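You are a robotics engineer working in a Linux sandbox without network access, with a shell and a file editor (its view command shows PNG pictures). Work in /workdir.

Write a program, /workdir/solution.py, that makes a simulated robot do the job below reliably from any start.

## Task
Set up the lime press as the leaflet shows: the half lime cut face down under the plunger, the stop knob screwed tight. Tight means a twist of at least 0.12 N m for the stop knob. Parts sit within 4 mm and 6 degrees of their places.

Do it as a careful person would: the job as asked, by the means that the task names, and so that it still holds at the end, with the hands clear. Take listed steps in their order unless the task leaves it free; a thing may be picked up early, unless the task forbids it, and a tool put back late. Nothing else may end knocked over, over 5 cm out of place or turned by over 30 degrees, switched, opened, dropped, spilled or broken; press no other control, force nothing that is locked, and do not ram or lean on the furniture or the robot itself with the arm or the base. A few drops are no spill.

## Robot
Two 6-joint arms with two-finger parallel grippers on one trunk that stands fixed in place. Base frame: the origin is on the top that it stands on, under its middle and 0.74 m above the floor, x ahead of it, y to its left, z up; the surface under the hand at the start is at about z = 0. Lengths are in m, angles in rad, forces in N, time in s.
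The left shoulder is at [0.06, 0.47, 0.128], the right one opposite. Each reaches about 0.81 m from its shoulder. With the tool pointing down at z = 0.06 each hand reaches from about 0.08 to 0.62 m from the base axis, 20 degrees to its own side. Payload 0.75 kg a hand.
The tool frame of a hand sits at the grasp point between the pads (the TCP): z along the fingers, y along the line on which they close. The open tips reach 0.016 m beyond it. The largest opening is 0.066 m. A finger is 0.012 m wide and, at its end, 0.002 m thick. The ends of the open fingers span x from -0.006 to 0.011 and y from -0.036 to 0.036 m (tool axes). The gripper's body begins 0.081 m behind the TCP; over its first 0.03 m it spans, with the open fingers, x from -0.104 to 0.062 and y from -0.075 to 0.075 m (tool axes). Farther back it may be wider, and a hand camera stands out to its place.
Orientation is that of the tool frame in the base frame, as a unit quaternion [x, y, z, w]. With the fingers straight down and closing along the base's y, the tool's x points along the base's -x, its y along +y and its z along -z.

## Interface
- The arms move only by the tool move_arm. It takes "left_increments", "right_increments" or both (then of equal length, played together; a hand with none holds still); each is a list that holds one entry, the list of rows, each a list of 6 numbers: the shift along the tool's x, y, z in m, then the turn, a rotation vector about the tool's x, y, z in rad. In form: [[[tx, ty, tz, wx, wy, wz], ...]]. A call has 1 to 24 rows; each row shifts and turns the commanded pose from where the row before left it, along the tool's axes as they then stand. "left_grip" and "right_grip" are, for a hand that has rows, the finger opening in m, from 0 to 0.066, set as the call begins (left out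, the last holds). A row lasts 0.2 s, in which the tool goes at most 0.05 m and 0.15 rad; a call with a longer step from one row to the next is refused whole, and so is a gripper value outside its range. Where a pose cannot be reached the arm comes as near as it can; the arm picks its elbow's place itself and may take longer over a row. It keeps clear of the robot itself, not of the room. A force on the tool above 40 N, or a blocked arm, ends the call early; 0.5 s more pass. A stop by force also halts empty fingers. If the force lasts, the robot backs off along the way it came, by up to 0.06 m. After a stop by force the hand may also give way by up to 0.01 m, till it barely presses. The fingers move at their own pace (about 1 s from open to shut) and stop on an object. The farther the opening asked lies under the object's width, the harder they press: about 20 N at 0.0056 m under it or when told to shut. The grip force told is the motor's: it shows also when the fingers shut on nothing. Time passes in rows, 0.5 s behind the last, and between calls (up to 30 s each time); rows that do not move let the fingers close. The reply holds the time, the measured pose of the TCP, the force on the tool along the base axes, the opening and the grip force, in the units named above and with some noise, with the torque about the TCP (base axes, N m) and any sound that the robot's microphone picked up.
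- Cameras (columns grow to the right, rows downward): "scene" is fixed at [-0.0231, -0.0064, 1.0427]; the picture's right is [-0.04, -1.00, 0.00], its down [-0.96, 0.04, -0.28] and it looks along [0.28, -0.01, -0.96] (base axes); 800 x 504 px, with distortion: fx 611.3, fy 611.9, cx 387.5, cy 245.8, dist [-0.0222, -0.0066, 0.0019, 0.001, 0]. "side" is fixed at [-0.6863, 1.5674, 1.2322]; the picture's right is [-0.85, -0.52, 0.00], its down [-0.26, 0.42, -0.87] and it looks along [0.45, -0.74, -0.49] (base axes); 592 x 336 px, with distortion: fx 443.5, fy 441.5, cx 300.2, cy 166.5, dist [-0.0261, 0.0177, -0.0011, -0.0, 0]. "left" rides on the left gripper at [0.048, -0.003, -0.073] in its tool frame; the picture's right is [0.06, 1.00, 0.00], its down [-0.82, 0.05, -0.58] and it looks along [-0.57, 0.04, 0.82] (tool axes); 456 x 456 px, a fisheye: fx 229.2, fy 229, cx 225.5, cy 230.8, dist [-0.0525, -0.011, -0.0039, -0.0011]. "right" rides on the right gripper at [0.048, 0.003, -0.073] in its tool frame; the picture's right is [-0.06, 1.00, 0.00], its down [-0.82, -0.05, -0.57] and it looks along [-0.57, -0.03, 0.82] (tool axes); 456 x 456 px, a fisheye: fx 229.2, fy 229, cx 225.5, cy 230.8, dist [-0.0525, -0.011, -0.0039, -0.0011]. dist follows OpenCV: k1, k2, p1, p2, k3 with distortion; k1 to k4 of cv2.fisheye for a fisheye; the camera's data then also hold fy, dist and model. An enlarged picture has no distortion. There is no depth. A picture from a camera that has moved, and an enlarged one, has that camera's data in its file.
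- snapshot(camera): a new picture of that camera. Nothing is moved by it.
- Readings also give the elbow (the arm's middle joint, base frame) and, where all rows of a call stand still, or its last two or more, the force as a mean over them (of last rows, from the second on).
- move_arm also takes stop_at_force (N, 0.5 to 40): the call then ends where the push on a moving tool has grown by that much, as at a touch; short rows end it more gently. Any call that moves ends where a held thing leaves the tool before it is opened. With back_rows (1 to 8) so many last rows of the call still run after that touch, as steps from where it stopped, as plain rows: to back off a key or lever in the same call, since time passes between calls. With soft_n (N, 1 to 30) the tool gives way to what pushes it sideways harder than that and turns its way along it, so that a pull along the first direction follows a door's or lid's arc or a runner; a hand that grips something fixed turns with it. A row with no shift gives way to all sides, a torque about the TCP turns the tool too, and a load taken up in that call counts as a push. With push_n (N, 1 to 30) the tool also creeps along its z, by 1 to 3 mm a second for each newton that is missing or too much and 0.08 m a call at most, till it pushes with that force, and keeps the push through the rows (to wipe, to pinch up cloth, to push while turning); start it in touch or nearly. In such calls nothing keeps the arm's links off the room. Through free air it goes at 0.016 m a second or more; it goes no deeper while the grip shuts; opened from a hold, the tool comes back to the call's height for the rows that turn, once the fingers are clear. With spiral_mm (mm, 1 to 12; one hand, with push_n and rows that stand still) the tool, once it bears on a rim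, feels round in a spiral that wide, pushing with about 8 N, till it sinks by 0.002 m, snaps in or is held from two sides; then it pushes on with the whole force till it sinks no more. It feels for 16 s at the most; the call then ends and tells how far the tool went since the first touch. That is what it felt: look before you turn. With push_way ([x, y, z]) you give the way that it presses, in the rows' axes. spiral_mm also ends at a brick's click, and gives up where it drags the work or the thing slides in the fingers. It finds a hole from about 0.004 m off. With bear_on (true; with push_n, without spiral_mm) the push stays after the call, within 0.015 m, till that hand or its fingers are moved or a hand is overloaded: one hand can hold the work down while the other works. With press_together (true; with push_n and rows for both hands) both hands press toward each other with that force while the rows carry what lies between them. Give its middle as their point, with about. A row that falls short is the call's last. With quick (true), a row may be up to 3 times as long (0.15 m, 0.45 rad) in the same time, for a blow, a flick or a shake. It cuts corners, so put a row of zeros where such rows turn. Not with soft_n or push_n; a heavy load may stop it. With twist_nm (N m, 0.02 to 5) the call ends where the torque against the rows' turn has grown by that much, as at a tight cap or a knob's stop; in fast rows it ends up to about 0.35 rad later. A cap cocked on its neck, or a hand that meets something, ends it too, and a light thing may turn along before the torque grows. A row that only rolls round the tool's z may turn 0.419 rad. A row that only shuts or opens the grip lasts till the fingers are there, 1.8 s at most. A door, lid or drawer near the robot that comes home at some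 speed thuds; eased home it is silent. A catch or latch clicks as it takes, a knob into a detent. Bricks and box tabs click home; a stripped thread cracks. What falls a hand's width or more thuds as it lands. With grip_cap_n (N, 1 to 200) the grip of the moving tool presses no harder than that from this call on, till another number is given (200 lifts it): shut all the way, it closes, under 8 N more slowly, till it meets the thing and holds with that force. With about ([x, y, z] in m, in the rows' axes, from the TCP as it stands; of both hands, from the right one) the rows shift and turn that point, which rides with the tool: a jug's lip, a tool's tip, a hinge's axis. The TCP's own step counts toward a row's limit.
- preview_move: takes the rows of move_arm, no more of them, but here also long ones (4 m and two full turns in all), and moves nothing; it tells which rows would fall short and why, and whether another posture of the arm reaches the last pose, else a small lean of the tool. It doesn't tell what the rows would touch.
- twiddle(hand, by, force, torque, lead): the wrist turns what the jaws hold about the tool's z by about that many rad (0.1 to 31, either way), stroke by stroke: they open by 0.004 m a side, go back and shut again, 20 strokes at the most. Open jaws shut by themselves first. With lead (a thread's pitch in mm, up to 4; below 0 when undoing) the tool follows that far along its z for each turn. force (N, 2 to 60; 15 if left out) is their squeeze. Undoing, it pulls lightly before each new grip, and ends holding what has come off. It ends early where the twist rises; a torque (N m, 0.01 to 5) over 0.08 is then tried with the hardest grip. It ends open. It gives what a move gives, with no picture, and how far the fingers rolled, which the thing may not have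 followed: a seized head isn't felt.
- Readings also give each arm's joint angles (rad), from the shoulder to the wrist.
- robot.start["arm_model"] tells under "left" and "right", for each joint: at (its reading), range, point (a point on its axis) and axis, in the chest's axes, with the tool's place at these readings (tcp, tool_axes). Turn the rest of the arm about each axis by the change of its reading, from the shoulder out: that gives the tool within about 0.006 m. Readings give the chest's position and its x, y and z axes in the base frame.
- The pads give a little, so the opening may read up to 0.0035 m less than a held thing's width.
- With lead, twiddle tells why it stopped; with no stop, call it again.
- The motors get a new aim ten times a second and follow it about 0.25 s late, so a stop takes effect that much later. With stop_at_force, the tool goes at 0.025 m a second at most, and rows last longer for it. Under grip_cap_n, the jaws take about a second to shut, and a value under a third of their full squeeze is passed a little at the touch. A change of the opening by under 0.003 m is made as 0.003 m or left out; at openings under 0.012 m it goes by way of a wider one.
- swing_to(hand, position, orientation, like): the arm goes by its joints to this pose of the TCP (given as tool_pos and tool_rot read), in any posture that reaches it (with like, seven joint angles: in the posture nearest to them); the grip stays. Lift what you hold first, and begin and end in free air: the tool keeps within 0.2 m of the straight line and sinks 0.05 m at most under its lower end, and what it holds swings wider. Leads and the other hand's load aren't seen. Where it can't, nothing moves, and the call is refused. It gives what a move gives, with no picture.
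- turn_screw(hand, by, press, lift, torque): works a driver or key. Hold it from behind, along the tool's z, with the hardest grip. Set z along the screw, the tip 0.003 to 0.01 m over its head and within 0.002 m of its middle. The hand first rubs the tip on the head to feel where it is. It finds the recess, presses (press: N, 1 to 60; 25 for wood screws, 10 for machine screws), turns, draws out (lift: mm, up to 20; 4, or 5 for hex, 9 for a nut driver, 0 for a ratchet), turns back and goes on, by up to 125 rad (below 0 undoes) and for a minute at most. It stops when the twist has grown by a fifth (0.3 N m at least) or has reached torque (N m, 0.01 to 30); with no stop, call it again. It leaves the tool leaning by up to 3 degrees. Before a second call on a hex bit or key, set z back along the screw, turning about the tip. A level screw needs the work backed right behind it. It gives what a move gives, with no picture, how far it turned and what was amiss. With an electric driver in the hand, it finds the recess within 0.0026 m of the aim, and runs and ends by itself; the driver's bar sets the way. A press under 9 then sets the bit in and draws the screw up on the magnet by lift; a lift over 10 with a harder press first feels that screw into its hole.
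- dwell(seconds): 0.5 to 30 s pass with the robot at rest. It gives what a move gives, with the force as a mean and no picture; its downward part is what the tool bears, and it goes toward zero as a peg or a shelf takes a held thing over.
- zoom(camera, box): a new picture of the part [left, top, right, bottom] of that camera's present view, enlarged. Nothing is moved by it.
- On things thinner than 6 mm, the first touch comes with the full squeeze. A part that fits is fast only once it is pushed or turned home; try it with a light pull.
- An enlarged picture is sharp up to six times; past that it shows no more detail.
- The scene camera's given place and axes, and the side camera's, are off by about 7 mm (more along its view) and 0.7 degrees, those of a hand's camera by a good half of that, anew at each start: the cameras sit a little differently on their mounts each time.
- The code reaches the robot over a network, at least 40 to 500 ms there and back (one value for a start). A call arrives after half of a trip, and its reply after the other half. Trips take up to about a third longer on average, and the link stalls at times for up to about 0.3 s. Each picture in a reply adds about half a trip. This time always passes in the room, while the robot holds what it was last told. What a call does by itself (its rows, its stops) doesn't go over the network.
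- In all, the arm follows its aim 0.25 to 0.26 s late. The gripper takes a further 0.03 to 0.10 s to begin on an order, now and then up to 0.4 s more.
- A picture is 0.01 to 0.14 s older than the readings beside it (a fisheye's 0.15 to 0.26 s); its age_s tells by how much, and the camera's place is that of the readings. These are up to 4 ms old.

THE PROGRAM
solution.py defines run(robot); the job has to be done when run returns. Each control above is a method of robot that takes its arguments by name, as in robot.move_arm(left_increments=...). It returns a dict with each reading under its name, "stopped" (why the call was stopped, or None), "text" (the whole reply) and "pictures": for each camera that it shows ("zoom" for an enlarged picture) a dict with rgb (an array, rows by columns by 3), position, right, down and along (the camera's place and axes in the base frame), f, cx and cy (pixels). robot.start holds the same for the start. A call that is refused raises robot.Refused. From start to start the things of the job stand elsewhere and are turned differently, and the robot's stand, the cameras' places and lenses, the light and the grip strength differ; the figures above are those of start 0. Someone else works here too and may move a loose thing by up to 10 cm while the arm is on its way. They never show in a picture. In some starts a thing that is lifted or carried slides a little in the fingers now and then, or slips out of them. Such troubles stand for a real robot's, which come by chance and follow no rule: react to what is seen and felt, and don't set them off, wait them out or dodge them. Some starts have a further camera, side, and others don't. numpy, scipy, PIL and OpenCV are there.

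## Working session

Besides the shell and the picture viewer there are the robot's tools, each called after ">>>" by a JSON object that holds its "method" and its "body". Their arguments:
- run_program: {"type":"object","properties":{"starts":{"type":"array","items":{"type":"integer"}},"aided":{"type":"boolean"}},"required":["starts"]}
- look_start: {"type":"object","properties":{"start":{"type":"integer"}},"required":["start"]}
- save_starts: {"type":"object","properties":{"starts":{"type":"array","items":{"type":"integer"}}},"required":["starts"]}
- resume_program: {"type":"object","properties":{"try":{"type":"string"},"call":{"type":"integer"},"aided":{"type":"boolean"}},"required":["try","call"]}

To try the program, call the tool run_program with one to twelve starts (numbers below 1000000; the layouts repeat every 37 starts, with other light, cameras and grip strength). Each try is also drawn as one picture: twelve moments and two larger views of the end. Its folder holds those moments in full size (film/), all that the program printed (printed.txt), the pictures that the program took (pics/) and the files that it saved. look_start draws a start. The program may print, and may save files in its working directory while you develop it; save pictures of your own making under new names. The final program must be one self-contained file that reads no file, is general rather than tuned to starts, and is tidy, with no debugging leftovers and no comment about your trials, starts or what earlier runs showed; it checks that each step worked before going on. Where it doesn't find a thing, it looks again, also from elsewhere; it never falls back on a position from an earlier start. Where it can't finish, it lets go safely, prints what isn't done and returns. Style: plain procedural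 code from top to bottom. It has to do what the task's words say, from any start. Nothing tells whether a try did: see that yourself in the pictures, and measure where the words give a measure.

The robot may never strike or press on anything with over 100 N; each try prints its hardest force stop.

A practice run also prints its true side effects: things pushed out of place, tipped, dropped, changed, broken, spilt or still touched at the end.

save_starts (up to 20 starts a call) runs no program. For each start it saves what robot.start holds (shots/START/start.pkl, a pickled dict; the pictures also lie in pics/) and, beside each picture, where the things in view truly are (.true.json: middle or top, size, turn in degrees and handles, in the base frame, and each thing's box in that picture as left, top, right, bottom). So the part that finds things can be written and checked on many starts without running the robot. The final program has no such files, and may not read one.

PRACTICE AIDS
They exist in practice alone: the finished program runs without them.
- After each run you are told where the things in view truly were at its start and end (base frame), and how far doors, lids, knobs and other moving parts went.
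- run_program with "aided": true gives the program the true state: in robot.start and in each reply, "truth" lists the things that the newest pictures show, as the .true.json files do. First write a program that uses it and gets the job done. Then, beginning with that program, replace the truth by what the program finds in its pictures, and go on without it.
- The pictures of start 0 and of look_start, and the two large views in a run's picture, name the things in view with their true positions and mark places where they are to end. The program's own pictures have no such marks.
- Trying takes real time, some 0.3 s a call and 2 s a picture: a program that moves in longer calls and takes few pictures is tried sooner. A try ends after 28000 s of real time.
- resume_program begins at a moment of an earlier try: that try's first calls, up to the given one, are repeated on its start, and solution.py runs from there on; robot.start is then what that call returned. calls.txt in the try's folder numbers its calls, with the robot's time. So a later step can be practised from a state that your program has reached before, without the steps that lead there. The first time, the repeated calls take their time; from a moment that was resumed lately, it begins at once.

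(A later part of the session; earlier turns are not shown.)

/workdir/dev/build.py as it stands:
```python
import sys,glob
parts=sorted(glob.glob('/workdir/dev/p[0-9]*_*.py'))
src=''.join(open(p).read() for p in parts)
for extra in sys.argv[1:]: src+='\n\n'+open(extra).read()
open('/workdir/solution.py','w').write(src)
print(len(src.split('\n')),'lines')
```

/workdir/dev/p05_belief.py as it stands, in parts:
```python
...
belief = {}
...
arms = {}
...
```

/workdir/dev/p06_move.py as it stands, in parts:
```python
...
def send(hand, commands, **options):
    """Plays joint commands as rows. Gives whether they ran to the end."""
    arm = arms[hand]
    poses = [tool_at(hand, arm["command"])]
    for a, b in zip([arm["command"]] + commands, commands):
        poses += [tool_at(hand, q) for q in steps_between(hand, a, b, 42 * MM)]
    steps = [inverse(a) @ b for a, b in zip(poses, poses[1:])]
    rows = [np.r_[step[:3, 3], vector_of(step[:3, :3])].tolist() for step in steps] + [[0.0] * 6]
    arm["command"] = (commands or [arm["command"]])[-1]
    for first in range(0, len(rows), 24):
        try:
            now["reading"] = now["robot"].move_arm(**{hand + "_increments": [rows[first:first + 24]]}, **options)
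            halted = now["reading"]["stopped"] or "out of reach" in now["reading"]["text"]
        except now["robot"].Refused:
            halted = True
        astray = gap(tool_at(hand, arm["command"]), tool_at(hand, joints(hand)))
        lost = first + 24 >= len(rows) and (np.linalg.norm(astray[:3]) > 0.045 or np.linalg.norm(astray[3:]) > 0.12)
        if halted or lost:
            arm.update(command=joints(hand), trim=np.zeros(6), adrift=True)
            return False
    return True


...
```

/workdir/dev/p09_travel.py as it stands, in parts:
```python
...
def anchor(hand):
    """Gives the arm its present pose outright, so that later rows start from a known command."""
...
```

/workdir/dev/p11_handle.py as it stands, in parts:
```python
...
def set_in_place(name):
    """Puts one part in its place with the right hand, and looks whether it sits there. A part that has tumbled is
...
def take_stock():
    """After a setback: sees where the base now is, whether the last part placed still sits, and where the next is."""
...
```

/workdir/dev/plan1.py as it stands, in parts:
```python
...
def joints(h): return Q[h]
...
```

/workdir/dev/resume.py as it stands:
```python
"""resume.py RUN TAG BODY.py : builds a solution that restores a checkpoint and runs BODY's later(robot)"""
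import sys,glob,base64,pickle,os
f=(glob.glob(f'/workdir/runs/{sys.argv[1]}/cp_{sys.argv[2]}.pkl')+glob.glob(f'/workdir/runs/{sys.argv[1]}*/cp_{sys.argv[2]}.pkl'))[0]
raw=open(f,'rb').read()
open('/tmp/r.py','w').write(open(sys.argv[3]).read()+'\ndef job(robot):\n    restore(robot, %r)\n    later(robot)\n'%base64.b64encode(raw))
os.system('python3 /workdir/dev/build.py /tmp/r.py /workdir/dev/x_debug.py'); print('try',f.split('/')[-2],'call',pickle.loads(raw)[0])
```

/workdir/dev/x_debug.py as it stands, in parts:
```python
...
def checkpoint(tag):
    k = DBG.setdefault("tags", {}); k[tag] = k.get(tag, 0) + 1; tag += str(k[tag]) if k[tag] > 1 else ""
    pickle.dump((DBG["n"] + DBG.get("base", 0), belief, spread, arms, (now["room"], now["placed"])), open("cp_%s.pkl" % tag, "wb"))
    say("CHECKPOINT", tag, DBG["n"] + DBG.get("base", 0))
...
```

>>> {"method": "run_program", "body": {"starts": [524,525,526,527,528,529,530,531,532,533,534,535]}}

```text
start 524: the program ran to its end; ended at 1040 s after 537 calls; force stops 0; side effects: none; picture: runs/074_start524/film.png
truly, at the start (base frame, m): lime press base middle [0.25, 0.061, 0.092], turned -20.0 degrees; juice glass middle [0.319, -0.127, 0.04], turned -75.0 degrees; drip collar middle [0.298, -0.377, 0.011], turned -144.0 degrees; pip strainer middle [0.217, -0.242, 0.019], turned -12.0 degrees; half lime middle [0.404, 0.03, 0.013], turned 65.0 degrees; plunger bar middle [0.465, -0.211, 0.038], turned -19.0 degrees; stop knob middle [0.315, -0.221, 0.024], turned -144.0 degrees; press board middle [0.309, -0.192, 0.005], turned -89.0 degrees; lime press leaflet middle [0.564, 0.154, 0.133], turned -91.0 degrees
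truly, at the end (base frame, m): lime press base middle [0.257, 0.07, 0.092], turned -12.0 degrees; juice glass middle [0.257, 0.07, 0.048], turned 111.0 degrees; drip collar middle [0.257, 0.07, 0.082], turned -30.0 degrees; pip strainer middle [0.258, 0.071, 0.095], turned 79.0 degrees; half lime middle [0.257, 0.069, 0.112], turned 77.0 degrees; plunger bar middle [0.257, 0.069, 0.157], turned -12.0 degrees; stop knob middle [0.321, 0.056, 0.186], turned -164.0 degrees; press board middle [0.309, -0.192, 0.005], turned -89.0 degrees

start 525: the program ran to its end; ended at 932 s after 515 calls; force stops 0; side effects: none; picture: runs/074_start525/film.png
truly, at the start (base frame, m): lime press base middle [0.217, 0.018, 0.092], turned -174.0 degrees; juice glass middle [0.255, -0.428, 0.04], turned -67.0 degrees; drip collar middle [0.154, -0.305, 0.012], turned -82.0 degrees; pip strainer middle [0.274, -0.113, 0.009], turned 179.0 degrees; half lime middle [0.251, -0.209, 0.023], turned 117.0 degrees; plunger bar middle [0.421, -0.369, 0.038], turned -61.0 degrees; stop knob middle [0.314, -0.291, 0.024], turned -59.0 degrees; press board middle [0.286, -0.323, 0.005], turned -89.0 degrees; lime press leaflet middle [0.533, 0.066, 0.133], turned -89.0 degrees
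truly, at the end (base frame, m): lime press base middle [0.216, 0.017, 0.092], turned -174.0 degrees; juice glass middle [0.216, 0.016, 0.048], turned 135.0 degrees; drip collar middle [0.216, 0.017, 0.082], turned -164.0 degrees; pip strainer middle [0.216, 0.016, 0.095], turned 155.0 degrees; half lime middle [0.216, 0.016, 0.112], turned 115.0 degrees; plunger bar middle [0.216, 0.018, 0.157], turned 6.0 degrees; stop knob middle [0.151, 0.01, 0.186], turned -16.0 degrees; press board middle [0.286, -0.324, 0.005], turned -89.0 degrees

start 526: the program ran to its end; ended at 1573 s after 596 calls; force stops 0; side effects: none; picture: runs/074_start526/film.png
truly, at the start (base frame, m): lime press base middle [0.204, 0.095, 0.092], turned -47.0 degrees; juice glass middle [0.353, -0.011, 0.03], turned -98.0 degrees; drip collar middle [0.157, -0.287, 0.016], turned 7.0 degrees; pip strainer middle [0.259, -0.336, 0.017], turned -30.0 degrees; half lime middle [0.318, -0.149, 0.023], turned 65.0 degrees; plunger bar middle [0.448, -0.186, 0.032], turned -81.0 degrees; stop knob middle [0.326, -0.213, 0.024], turned 11.0 degrees; press board middle [0.285, -0.2, 0.005], turned -90.0 degrees; lime press leaflet middle [0.562, 0.145, 0.133], turned -87.0 degrees
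truly, at the end (base frame, m): lime press base middle [0.204, 0.095, 0.092], turned -47.0 degrees; juice glass middle [0.204, 0.095, 0.048], turned -150.0 degrees; drip collar middle [0.204, 0.094, 0.082], turned -130.0 degrees; pip strainer middle [0.204, 0.095, 0.095], turned 153.0 degrees; half lime middle [0.203, 0.095, 0.113], turned 66.0 degrees; plunger bar middle [0.372, -0.211, 0.03], turned 37.0 degrees; stop knob middle [0.326, -0.213, 0.024], turned 11.0 degrees; press board middle [0.285, -0.2, 0.005], turned -90.0 degrees
Not done: the stop knob is not tight
Not done: the bar is not in its place
Not done: the knob is not in its place

start 527: the program ran to its end; ended at 1114 s after 591 calls; force stops 0; side effects: none; picture: runs/074_start527/film.png
truly, at the start (base frame, m): lime press base middle [0.237, 0.062, 0.092], turned 171.0 degrees; juice glass middle [0.368, -0.064, 0.03], turned 97.0 degrees; drip collar middle [0.219, -0.247, 0.021], turned 90.0 degrees; pip strainer middle [0.36, -0.361, 0.019], turned 17.0 degrees; half lime middle [0.167, -0.169, 0.02], turned 143.0 degrees; plunger bar middle [0.294, -0.165, 0.042], turned 96.0 degrees; stop knob middle [0.296, -0.292, 0.024], turned 90.0 degrees; press board middle [0.284, -0.247, 0.005], turned -90.0 degrees; lime press leaflet middle [0.543, 0.091, 0.133], turned -87.0 degrees
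truly, at the end (base frame, m): lime press base middle [0.237, 0.062, 0.092], turned 171.0 degrees; juice glass middle [0.236, 0.062, 0.048], turned -175.0 degrees; drip collar middle [0.237, 0.062, 0.082], turned -41.0 degrees; pip strainer middle [0.237, 0.063, 0.095], turned 86.0 degrees; half lime middle [0.238, 0.061, 0.112], turned 166.0 degrees; plunger bar middle [0.237, 0.062, 0.157], turned 171.0 degrees; stop knob middle [0.173, 0.073, 0.186], turned -148.0 degrees; press board middle [0.284, -0.247, 0.005], turned -90.0 degrees

start 528: the program ran to its end; ended at 1438 s after 608 calls; force stops 0; side effects: none; picture: runs/074_start528/film.png
truly, at the start (base frame, m): lime press base middle [0.261, 0.081, 0.092], turned -152.0 degrees; juice glass middle [0.324, -0.35, 0.035], turned 82.0 degrees; drip collar middle [0.278, -0.112, 0.021], turned -85.0 degrees; pip strainer middle [0.236, -0.365, 0.009], turned 178.0 degrees; half lime middle [0.405, -0.069, 0.017], turned -80.0 degrees; plunger bar middle [0.499, -0.266, 0.032], turned -113.0 degrees; stop knob middle [0.305, -0.199, 0.024], turned 51.0 degrees; press board middle [0.285, -0.196, 0.005], turned -84.0 degrees; lime press leaflet middle [0.566, 0.161, 0.133], turned -88.0 degrees
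truly, at the end (base frame, m): lime press base middle [0.261, 0.082, 0.092], turned -152.0 degrees; juice glass middle [0.26, 0.082, 0.048], turned -70.0 degrees; drip collar middle [0.26, 0.083, 0.082], turned 38.0 degrees; pip strainer middle [0.261, 0.082, 0.095], turned 18.0 degrees; half lime middle [0.259, 0.083, 0.112], turned 30.0 degrees; plunger bar middle [0.261, 0.082, 0.157], turned -152.0 degrees; stop knob middle [0.203, 0.052, 0.186], turned 106.0 degrees; press board middle [0.285, -0.196, 0.005], turned -84.0 degrees

start 529: the program ran to its end; ended at 1186 s after 526 calls; force stops 0; side effects: none; picture: runs/074_start529/film.png
truly, at the start (base frame, m): lime press base middle [0.202, 0.063, 0.092], turned -98.0 degrees; juice glass middle [0.234, -0.168, 0.04], turned 101.0 degrees; drip collar middle [0.247, -0.426, 0.011], turned -112.0 degrees; pip strainer middle [0.151, -0.308, 0.01], turned -97.0 degrees; half lime middle [0.316, -0.321, 0.023], turned -18.0 degrees; plunger bar middle [0.464, -0.291, 0.032], turned 72.0 degrees; stop knob middle [0.3, -0.255, 0.024], turned -154.0 degrees; press board middle [0.285, -0.25, 0.005], turned -90.0 degrees; lime press leaflet middle [0.528, 0.098, 0.133], turned -93.0 degrees
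truly, at the end (base frame, m): lime press base middle [0.202, 0.062, 0.092], turned -98.0 degrees; juice glass middle [0.201, 0.061, 0.048], turned 109.0 degrees; drip collar middle [0.201, 0.06, 0.082], turned -37.0 degrees; pip strainer middle [0.201, 0.06, 0.095], turned 70.0 degrees; half lime middle [0.201, 0.062, 0.112], turned 112.0 degrees; plunger bar middle [0.202, 0.062, 0.157], turned 82.0 degrees; stop knob middle [0.192, -0.003, 0.186], turned -135.0 degrees; press board middle [0.285, -0.25, 0.005], turned -90.0 degrees

start 530: the program ran to its end; ended at 1211 s after 554 calls; force stops 0; side effects: none; picture: runs/074_start530/film.png
truly, at the start (base frame, m): lime press base middle [0.204, 0.045, 0.092], turned 134.0 degrees; juice glass middle [0.375, -0.038, 0.03], turned 157.0 degrees; drip collar middle [0.188, -0.228, 0.017], turned -72.0 degrees; pip strainer middle [0.197, -0.382, 0.019], turned 12.0 degrees; half lime middle [0.286, -0.164, 0.023], turned 121.0 degrees; plunger bar middle [0.433, -0.379, 0.038], turned 10.0 degrees; stop knob middle [0.31, -0.25, 0.024], turned 70.0 degrees; lime press leaflet middle [0.555, 0.078, 0.133], turned -89.0 degrees; press board middle [0.305, -0.278, 0.005], turned -97.0 degrees
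truly, at the end (base frame, m): lime press base middle [0.204, 0.045, 0.092], turned 134.0 degrees; juice glass middle [0.204, 0.045, 0.048], turned 122.0 degrees; drip collar middle [0.203, 0.045, 0.082], turned 138.0 degrees; pip strainer middle [0.203, 0.046, 0.095], turned 163.0 degrees; half lime middle [0.202, 0.046, 0.112], turned 170.0 degrees; plunger bar middle [0.204, 0.045, 0.157], turned 134.0 degrees; stop knob middle [0.159, 0.092, 0.186], turned -99.0 degrees; press board middle [0.305, -0.278, 0.005], turned -97.0 degrees

start 531: the program ran to its end; ended at 1086 s after 512 calls; force stops 0; side effects: none; picture: runs/074_start531/film.png
truly, at the start (base frame, m): lime press base middle [0.256, 0.008, 0.092], turned -117.0 degrees; juice glass middle [0.355, -0.388, 0.04], turned 90.0 degrees; drip collar middle [0.27, -0.3, 0.021], turned 90.0 degrees; pip strainer middle [0.234, -0.472, 0.009], turned 126.0 degrees; half lime middle [0.182, -0.23, 0.013], turned 179.0 degrees; plunger bar middle [0.473, -0.387, 0.032], turned -107.0 degrees; stop knob middle [0.357, -0.31, 0.024], turned -45.0 degrees; press board middle [0.335, -0.3, 0.005], turned -90.0 degrees
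truly, at the end (base frame, m): lime press base middle [0.255, 0.008, 0.092], turned -117.0 degrees; juice glass middle [0.255, 0.008, 0.048], turned 141.0 degrees; drip collar middle [0.255, 0.008, 0.082], turned 129.0 degrees; pip strainer middle [0.255, 0.009, 0.095], turned -146.0 degrees; half lime middle [0.256, 0.009, 0.112], turned -148.0 degrees; plunger bar middle [0.256, 0.008, 0.157], turned 63.0 degrees; stop knob middle [0.225, -0.05, 0.186], turned -9.0 degrees; press board middle [0.335, -0.3, 0.005], turned -90.0 degrees

start 532: the program ran to its end; ended at 1211 s after 610 calls; force stops 0; side effects: none; picture: runs/074_start532/film.png
truly, at the start (base frame, m): lime press base middle [0.256, -0.002, 0.092], turned -76.0 degrees; juice glass middle [0.13, -0.166, 0.03], turned -53.0 degrees; drip collar middle [0.465, -0.287, 0.011], turned 37.0 degrees; pip strainer middle [0.259, -0.421, 0.009], turned 22.0 degrees; half lime middle [0.268, -0.166, 0.023], turned 169.0 degrees; plunger bar middle [0.375, -0.314, 0.042], turned 88.0 degrees; stop knob middle [0.302, -0.229, 0.024], turned 120.0 degrees; lime press leaflet middle [0.536, 0.091, 0.133], turned -82.0 degrees; press board middle [0.285, -0.25, 0.005], turned -90.0 degrees
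truly, at the end (base frame, m): lime press base middle [0.261, -0.005, 0.092], turned -81.0 degrees; juice glass middle [0.261, -0.005, 0.048], turned -31.0 degrees; drip collar middle [0.261, -0.006, 0.082], turned 111.0 degrees; pip strainer middle [0.26, -0.005, 0.095], turned -101.0 degrees; half lime middle [0.261, -0.005, 0.112], turned 101.0 degrees; plunger bar middle [0.261, -0.004, 0.157], turned 99.0 degrees; stop knob middle [0.272, -0.069, 0.186], turned 105.0 degrees; press board middle [0.285, -0.25, 0.005], turned -90.0 degrees

start 533: the program ran to its end; ended at 1092 s after 568 calls; force stops 0; side effects: none; picture: runs/074_start533/film.png
truly, at the start (base frame, m): lime press base middle [0.252, 0.041, 0.092], turned -6.0 degrees; juice glass middle [0.398, 0.02, 0.03], turned 25.0 degrees; drip collar middle [0.244, -0.364, 0.021], turned 2.0 degrees; pip strainer middle [0.213, -0.135, 0.019], turned -50.0 degrees; half lime middle [0.379, -0.122, 0.023], turned 47.0 degrees; plunger bar middle [0.496, -0.29, 0.032], turned -95.0 degrees; stop knob middle [0.309, -0.22, 0.024], turned -78.0 degrees; press board middle [0.3, -0.231, 0.005], turned -76.0 degrees; lime press leaflet middle [0.575, 0.104, 0.133], turned -84.0 degrees
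truly, at the end (base frame, m): lime press base middle [0.257, 0.051, 0.092], turned 2.0 degrees; juice glass middle [0.257, 0.05, 0.048], turned 50.0 degrees; drip collar middle [0.257, 0.05, 0.082], turned 160.0 degrees; pip strainer middle [0.257, 0.051, 0.095], turned -29.0 degrees; half lime middle [0.257, 0.051, 0.112], turned 96.0 degrees; plunger bar middle [0.257, 0.051, 0.157], turned -178.0 degrees; stop knob middle [0.322, 0.053, 0.186], turned -26.0 degrees; press board middle [0.3, -0.231, 0.005], turned -76.0 degrees

start 534: the program ran to its end; ended at 1248 s after 573 calls; force stops 0; side effects: none; picture: runs/074_start534/film.png
truly, at the start (base frame, m): lime press base middle [0.268, -0.04, 0.092], turned 111.0 degrees; juice glass middle [0.491, -0.383, 0.03], turned 166.0 degrees; drip collar middle [0.467, -0.305, 0.012], turned 89.0 degrees; pip strainer middle [0.356, -0.401, 0.019], turned 166.0 degrees; half lime middle [0.217, -0.214, 0.02], turned 69.0 degrees; plunger bar middle [0.199, -0.4, 0.032], turned -91.0 degrees; stop knob middle [0.344, -0.326, 0.024], turned 155.0 degrees; press board middle [0.335, -0.3, 0.005], turned -90.0 degrees
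truly, at the end (base frame, m): lime press base middle [0.267, -0.04, 0.092], turned 111.0 degrees; juice glass middle [0.267, -0.04, 0.048], turned -122.0 degrees; drip collar middle [0.267, -0.039, 0.082], turned 159.0 degrees; pip strainer middle [0.267, -0.039, 0.095], turned -139.0 degrees; half lime middle [0.267, -0.038, 0.112], turned 15.0 degrees; plunger bar middle [0.267, -0.039, 0.157], turned 111.0 degrees; stop knob middle [0.244, 0.021, 0.186], turned -178.0 degrees; press board middle [0.335, -0.3, 0.005], turned -90.0 degrees

start 535: the program ran to its end; ended at 1349 s after 560 calls; force stops 1, the hardest at 50 N; side effects: none; picture: runs/074_start535/film.png
truly, at the start (base frame, m): lime press base middle [0.168, 0.065, 0.092], turned -95.0 degrees; juice glass middle [0.384, -0.167, 0.03], turned -173.0 degrees; drip collar middle [0.164, -0.104, 0.021], turned -2.0 degrees; pip strainer middle [0.134, -0.272, 0.019], turned 94.0 degrees; half lime middle [0.302, -0.001, 0.013], turned -53.0 degrees; plunger bar middle [0.314, -0.318, 0.042], turned -151.0 degrees; stop knob middle [0.202, -0.226, 0.024], turned 55.0 degrees; press board middle [0.226, -0.219, 0.005], turned -92.0 degrees; lime press leaflet middle [0.499, 0.166, 0.133], turned -89.0 degrees
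truly, at the end (base frame, m): lime press base middle [0.169, 0.064, 0.092], turned -95.0 degrees; juice glass middle [0.169, 0.065, 0.048], turned -179.0 degrees; drip collar middle [0.17, 0.065, 0.082], turned 137.0 degrees; pip strainer middle [0.169, 0.064, 0.095], turned -80.0 degrees; half lime middle [0.169, 0.065, 0.112], turned -135.0 degrees; plunger bar middle [0.169, 0.065, 0.157], turned 85.0 degrees; stop knob middle [0.163, -0.001, 0.186], turned -88.0 degrees; press board middle [0.226, -0.219, 0.005], turned -92.0 degrees; lime press leaflet middle [0.499, 0.166, 0.133], turned -89.0 degrees
```

View /workdir/runs/074_start526/film.png

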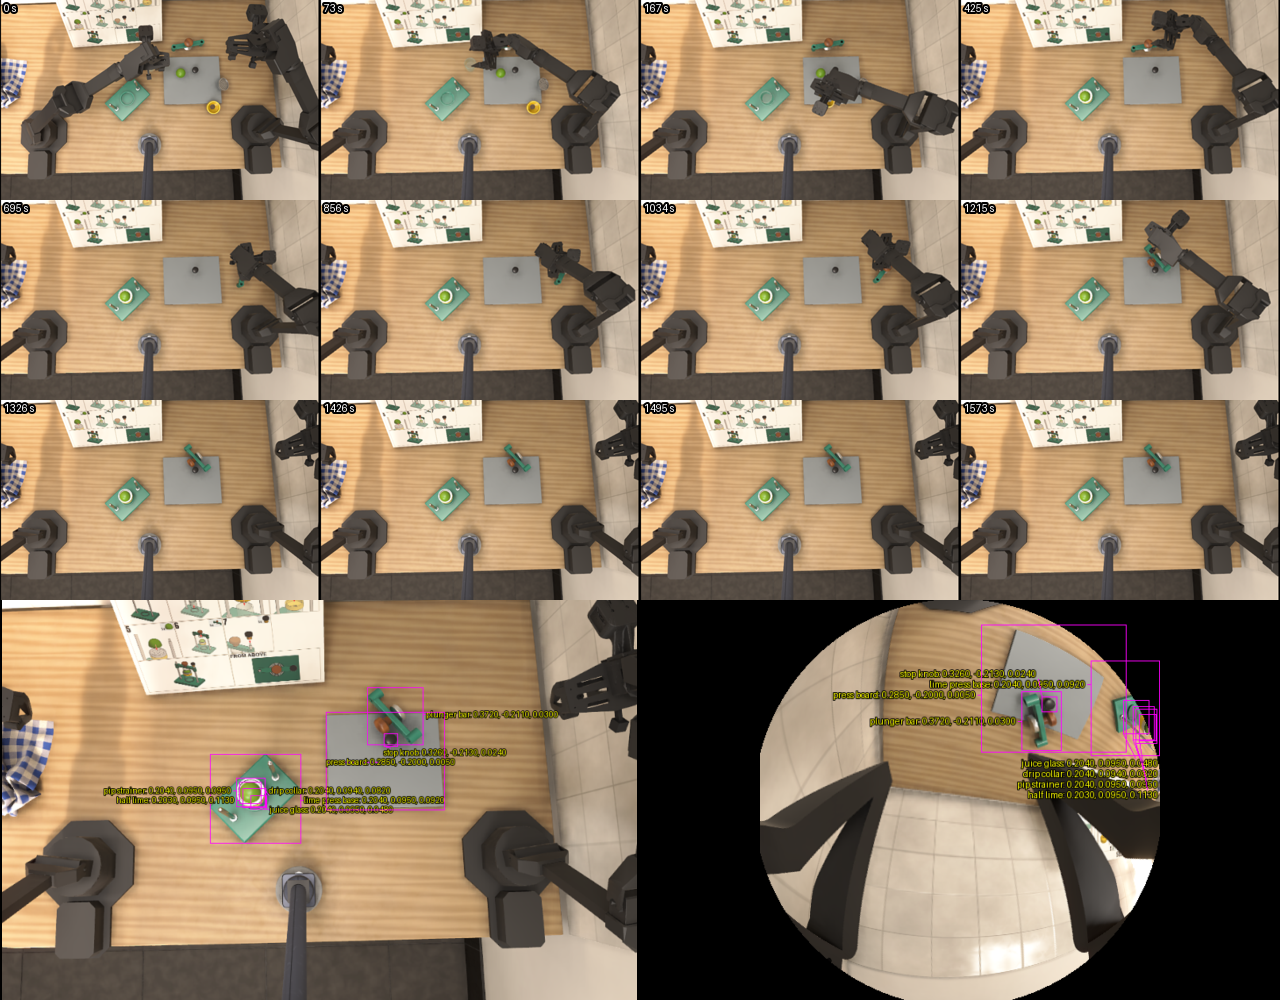

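```bash
cd /workdir; grep -v -E "^[0-9]+ [0-9.]+ s [a-z_]+$" runs/074_start535/calls.txt | head; cat runs/074_start535/printed.txt; grep -v -E "^[0-9]+ [0-9.]+ s [a-z_]+$" runs/074_start526/calls.txt | head;  ls runs/074_start526/pics | grep png | tr '\n' ' ' | sed 's/.png//g'
```

```text
000_left 000_right 000_scene 000_side 010_scene 011_zoom 012_scene 013_zoom 014_zoom 015_zoom 016_zoom 017_zoom 019_zoom 023_right 027_right 031_right 033_right 034_zoom 035_zoom 039_right 040_zoom 041_zoom 046_right 048_right 056_right 064_right 068_right 073_right 082_right 084_right 092_right 099_right 103_right 109_right 116_right 120_right 128_right 134_right 138_right 140_right 144_right 149_right 150_zoom 153_right 154_zoom 161_right 162_zoom 166_right 167_zoom 169_right 170_zoom 174_right 180_right 181_zoom 183_right 184_zoom 198_scene 201_right 202_right 206_scene 207_zoom 210_right 211_zoom 215_right 216_zoom 218_right 219_zoom 226_right 235_scene 238_right 239_right 243_scene 244_zoom 247_right 248_zoom 253_right 254_zoom 256_right 262_scene 265_right 266_right 270_scene 271_zoom 274_right 275_zoom 280_right 281_zoom 283_right 284_zoom 292_right 297_right 307_scene 310_right 311_right 315_scene 316_zoom 318_right 319_zoom 324_right 325_zoom 327_right 328_zoom 342_scene 345_right 346_right 350_scene 351_zoom 353_right 354_zoom 359_right 360_zoom 362_right 363_zoom 376_scene 379_right 380_right 384_scene 385_zoom 388_right 389_zoom 394_right 395_zoom 397_right 398_zoom 411_scene 414_right 415_right 419_scene 420_zoom 423_right 424_zoom 429_right 430_zoom 432_right 433_zoom 446_scene 449_right 450_right 454_scene 455_zoom 458_right 459_zoom 464_right 465_zoom 467_right 468_zoom 483_scene 486_right 487_right 491_scene 492_zoom 495_right 496_zoom 501_right 502_zoom 504_right 505_zoom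 511_right 520_scene 523_right 524_right 528_scene 529_zoom 532_right 533_zoom 538_scene 541_right 542_right 546_scene 547_zoom 550_right 551_zoom 556_scene 559_right 560_right 564_scene 565_zoom 568_right 569_zoom 574_scene 577_right 578_right 582_scene 583_zoom 586_right 587_zoom 592_scene 595_right 596_right 600_scene 601_zoom 604_right 605_zoom 610_scene 613_right 614_right 618_scene 619_zoom 622_right 623_zoom 628_scene 631_right 632_right 636_scene 637_zoom 640_right 641_zoom 
```

```bash
cd /workdir; python3 - <<'EOF'
import cv2,numpy as np
d='/workdir/runs/074_start526/pics/'
names="180_right 183_right 198_scene 207_zoom 210_right 218_right 226_right 244_zoom 248_zoom 256_right 271_zoom 283_right 292_right 297_right 316_zoom 327_right 351_zoom 362_right 385_zoom 397_right 420_zoom 432_right 455_zoom 467_right 492_zoom 504_right 511_right 529_zoom".split()
ims=[]
for n in names:
    i=cv2.imread(d+n+'.png'); s=260/max(i.shape[:2]); i=cv2.resize(i,None,fx=s,fy=s,interpolation=cv2.INTER_AREA)
    c=np.zeros((260,260,3),np.uint8); c[:i.shape[0],:i.shape[1]]=i[:260,:260]; cv2.putText(c,n,(3,14),0,0.5,(0,255,255),1); ims.append(c)
cv2.imwrite('/tmp/a.png',np.vstack([np.hstack(ims[r*7:r*7+7]) for r in range(4)]))
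EOF
```

```text
(no output)
```

View /tmp/a.png

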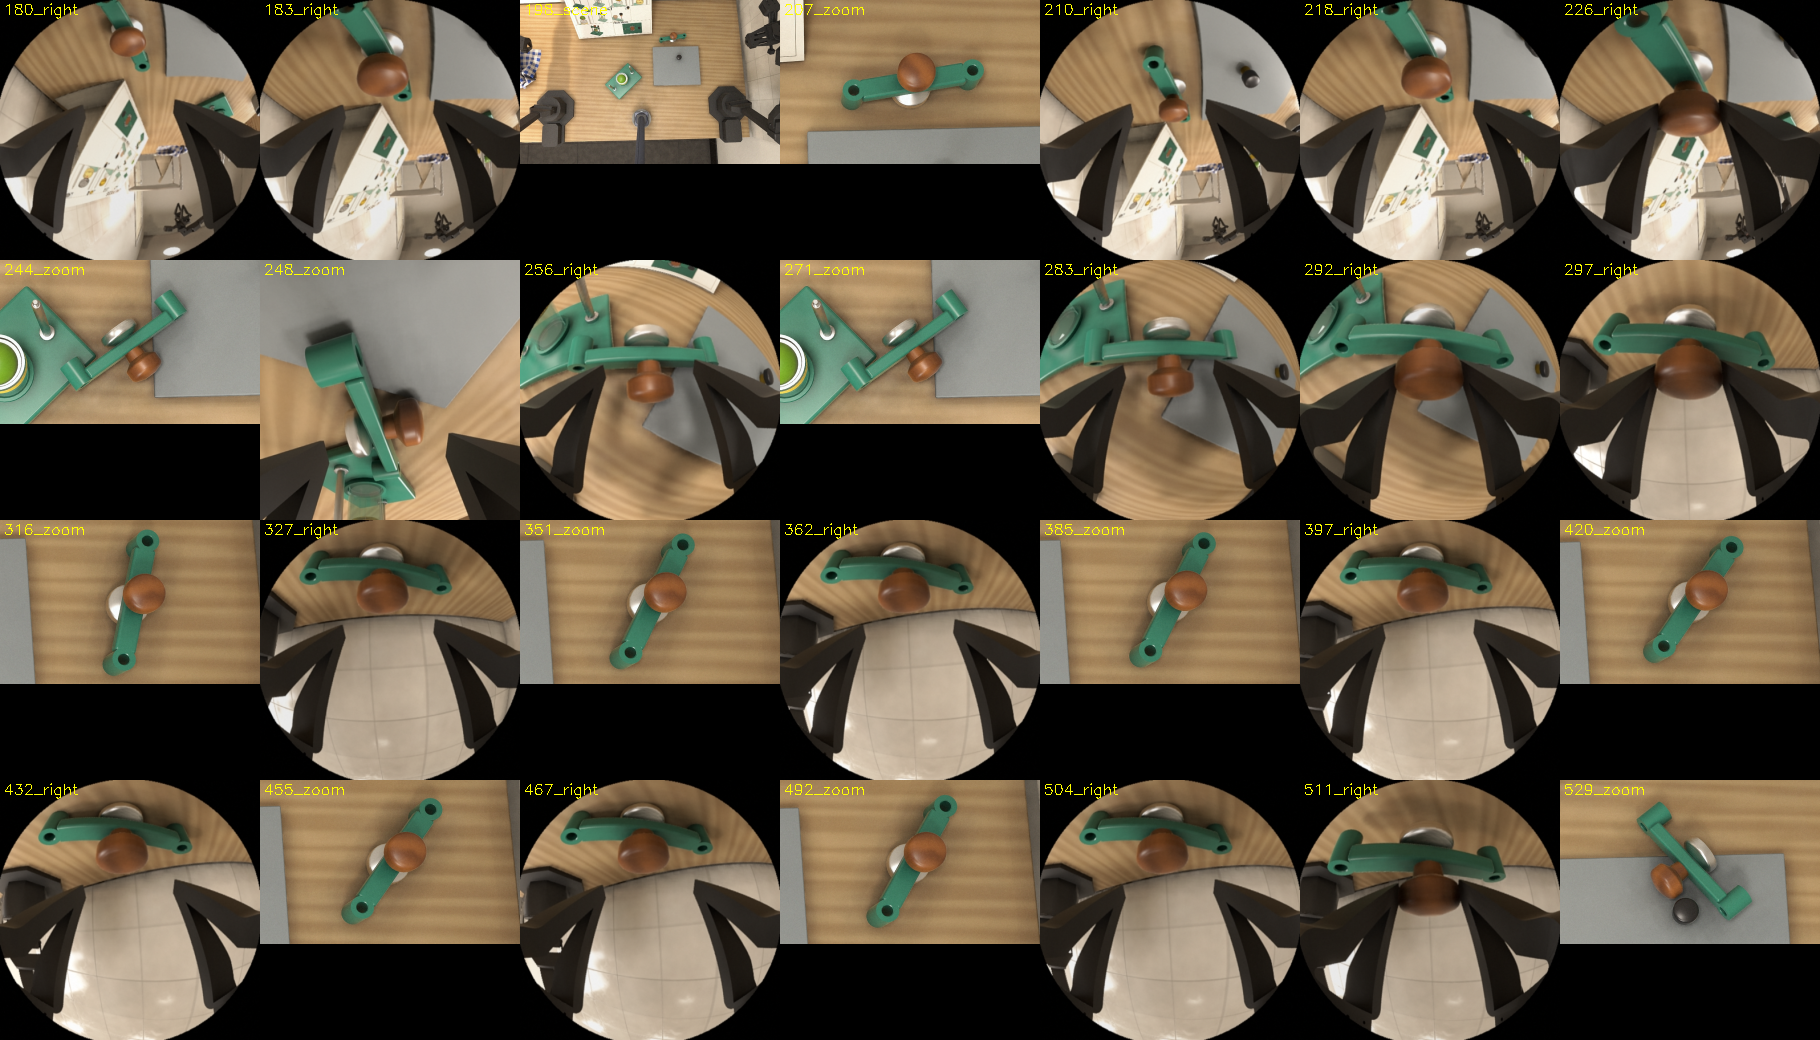

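```bash
cd /workdir/dev; python3 build.py x_debug.py; cat L D N; sed -n 165,235p ../runs/074_start526/calls.txt | tr '\n' ';' | sed 's/move_arm/m/g'; echo; sed -n 298,320p ../runs/074_start526/calls.txt | tr '\n' ';' | sed 's/move_arm/m/g'; echo; sed -n 466,490p ../runs/074_start526/calls.txt | tr '\n' ';' | sed 's/move_arm/m/g'
```

```text
1908 lines
#!/bin/bash
# L run [from_time to_time [all]]
f=$(ls -d /workdir/runs/$1 /workdir/runs/$1* 2>/dev/null | head -1)/debug.txt
if [ -z "$2" ]; then grep -E "STOPPED|REFUSED|TEXT|CHECKPOINT|False|is_seated.*True|screwing_plan|wring|Error" $f | grep -vE " settle |is_seated.*False.*miss \[ *-?[0-9]{2,}" | sed -e 's/(the readings are.*//; s/; the commanded.*//; s/ right / /' | cut -c1-130
else awk -v a=$2 -v b=$3 '$1+0>=a && $1+0<=b' $f | { if [ -z "$4" ]; then grep -vE " glide | twist | fit right board"; else grep -E "$4"; fi; } | sed -e 's/(the readings are.*//; s/; the commanded.*//; s/ right / /; s/  */ /g; s/\[ /[/g' | cut -c1-170; fi
#!/bin/bash
f=$(ls -d /workdir/runs/$1 | head -1)/debug.txt
grep -E "DROPPING|STOPPED|REFUSED|Error| study | pick | lower |is_seated.*True|best_grip.*tilt ([5-9].|1..) |best_grip [a-z]+ [a-z]+ +$| find False|travel False" $f | awk -v a=${2:-0} -v b=${3:-99999} '$1+0>=a && $1+0<=b' | sed -e 's/ right / /; s/  */ /g; s/\[ /[/g; s/ c[0-9]* / /; s/([0-9]*s)//; s/miss.*at/at/' | cut -c1-90
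#!/bin/bash
awk '/TRUTH/{f=1} f' /workdir/runs/$1*/debug.txt | grep -E "TRUTH|is_seated lime|centre_lime|STOPPED|settle|set_fingers|Error|pick|study|False" | sed "s/array//g; s/  */ /g; s/[()']//g" | cut -c1-125
165 392.2 s m;166 392.4 s snapshot;167 393.0 s snapshot;168 399.2 s m;169 400.7 s m;170 401.6 s swing_to;171 401.7 s snapshot;172 403.3 s zoom;173 413.4 s m;174 415.7 s m;175 415.9 s snapshot;176 416.1 s zoom;177 420.9 s m;178 424.6 s m;179 424.7 s snapshot;180 425.2 s zoom;181 428.9 s m;182 429.0 s snapshot;183 429.5 s zoom;184 432.1 s m;185 434.0 s m;186 435.6 s m;187 438.1 s m;188 439.6 s m;189 442.0 s m;190 442.2 s snapshot;191 448.3 s m;192 450.3 s m;193 452.8 s m;194 453.6 s swing_to;195 459.8 s m;196 461.6 s m;197 462.5 s swing_to;198 462.7 s snapshot;199 469.9 s m;200 471.1 s m;201 471.3 s snapshot;202 471.9 s snapshot;203 478.5 s m;204 479.8 s m;205 480.6 s swing_to;206 480.8 s snapshot;207 482.2 s zoom;208 493.3 s m;209 496.0 s m;210 496.1 s snapshot;211 496.6 s zoom;212 501.9 s m;213 525.5 s m;214 529.8 s m;215 530.0 s snapshot;216 530.5 s zoom;217 548.5 s m;218 548.6 s snapshot;219 556.0 s m;220 561.5 s m;221 563.8 s m;222 564.6 s swing_to;223 564.8 s snapshot;224 572.2 s m;225 573.5 s m;226 573.7 s snapshot;227 574.3 s snapshot;228 581.0 s m;229 582.2 s m;230 583.1 s swing_to;231 583.2 s snapshot;232 584.7 s zoom;233 595.4 s m;234 598.1 s m;235 598.2 s snapshot;
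298 794.2 s swing_to;299 794.4 s snapshot;300 801.6 s m;301 802.8 s m;302 803.0 s snapshot;303 803.6 s snapshot;304 810.2 s m;305 811.5 s m;306 812.4 s swing_to;307 812.5 s snapshot;308 814.0 s zoom;309 824.1 s m;310 824.2 s snapshot;311 824.5 s zoom;312 829.1 s m;313 836.3 s m;314 841.7 s m;315 844.4 s m;316 844.5 s snapshot;317 845.0 s zoom;318 848.4 s m;319 848.5 s snapshot;320 849.0 s zoom;
466 1212.1 s m;467 1214.5 s m;468 1215.4 s swing_to;469 1221.4 s m;470 1224.5 s m;471 1225.3 s swing_to;472 1225.5 s snapshot;473 1232.8 s m;474 1234.0 s m;475 1234.2 s snapshot;476 1234.8 s snapshot;477 1241.4 s m;478 1242.7 s m;479 1243.6 s swing_to;480 1243.7 s snapshot;481 1245.1 s zoom;482 1255.2 s m;483 1257.7 s m;484 1257.8 s snapshot;485 1258.1 s zoom;486 1263.0 s m;487 1272.0 s m;488 1274.5 s m;489 1275.3 s swing_to;490 1275.5 s snapshot;
```

>>> {"method": "run_program", "body": {"starts": [526,535], "aided": true}}

```text
start 526: the program ran to its end; ended at 1309 s after 624 calls; force stops 0; side effects: none; picture: runs/075_start526/film.png
truly, at the start (base frame, m): lime press base middle [0.204, 0.095, 0.092], turned -47.0 degrees; juice glass middle [0.353, -0.011, 0.03], turned -98.0 degrees; drip collar middle [0.157, -0.287, 0.016], turned 7.0 degrees; pip strainer middle [0.259, -0.336, 0.017], turned -30.0 degrees; half lime middle [0.318, -0.149, 0.023], turned 65.0 degrees; plunger bar middle [0.448, -0.186, 0.032], turned -81.0 degrees; stop knob middle [0.326, -0.213, 0.024], turned 11.0 degrees; press board middle [0.285, -0.2, 0.005], turned -90.0 degrees; lime press leaflet middle [0.562, 0.145, 0.133], turned -87.0 degrees
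truly, at the end (base frame, m): lime press base middle [0.204, 0.096, 0.092], turned -46.0 degrees; juice glass middle [0.204, 0.097, 0.048], turned -179.0 degrees; drip collar middle [0.203, 0.097, 0.082], turned -139.0 degrees; pip strainer middle [0.203, 0.097, 0.095], turned 156.0 degrees; half lime middle [0.202, 0.097, 0.112], turned 71.0 degrees; plunger bar middle [0.205, 0.097, 0.157], turned -46.0 degrees; stop knob middle [0.249, 0.049, 0.186], turned 41.0 degrees; press board middle [0.285, -0.2, 0.005], turned -90.0 degrees

start 535: the program ran to its end; ended at 1777 s after 653 calls; force stops 0; side effects: none; picture: runs/075_start535/film.png
truly, at the start (base frame, m): lime press base middle [0.168, 0.065, 0.092], turned -95.0 degrees; juice glass middle [0.384, -0.167, 0.03], turned -173.0 degrees; drip collar middle [0.164, -0.104, 0.021], turned -2.0 degrees; pip strainer middle [0.134, -0.272, 0.019], turned 94.0 degrees; half lime middle [0.302, -0.001, 0.013], turned -53.0 degrees; plunger bar middle [0.314, -0.318, 0.042], turned -151.0 degrees; stop knob middle [0.202, -0.226, 0.024], turned 55.0 degrees; press board middle [0.226, -0.219, 0.005], turned -92.0 degrees; lime press leaflet middle [0.499, 0.166, 0.133], turned -89.0 degrees
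truly, at the end (base frame, m): lime press base middle [0.168, 0.065, 0.092], turned -96.0 degrees; juice glass middle [0.168, 0.065, 0.048], turned -122.0 degrees; drip collar middle [0.169, 0.066, 0.082], turned -16.0 degrees; pip strainer middle [0.169, 0.065, 0.095], turned -95.0 degrees; half lime middle [0.169, 0.066, 0.112], turned 84.0 degrees; plunger bar middle [0.168, 0.065, 0.157], turned 84.0 degrees; stop knob middle [0.162, 0.001, 0.186], turned 23.0 degrees; press board middle [0.226, -0.219, 0.005], turned -92.0 degrees; lime press leaflet middle [0.499, 0.166, 0.133], turned -89.0 degrees
```

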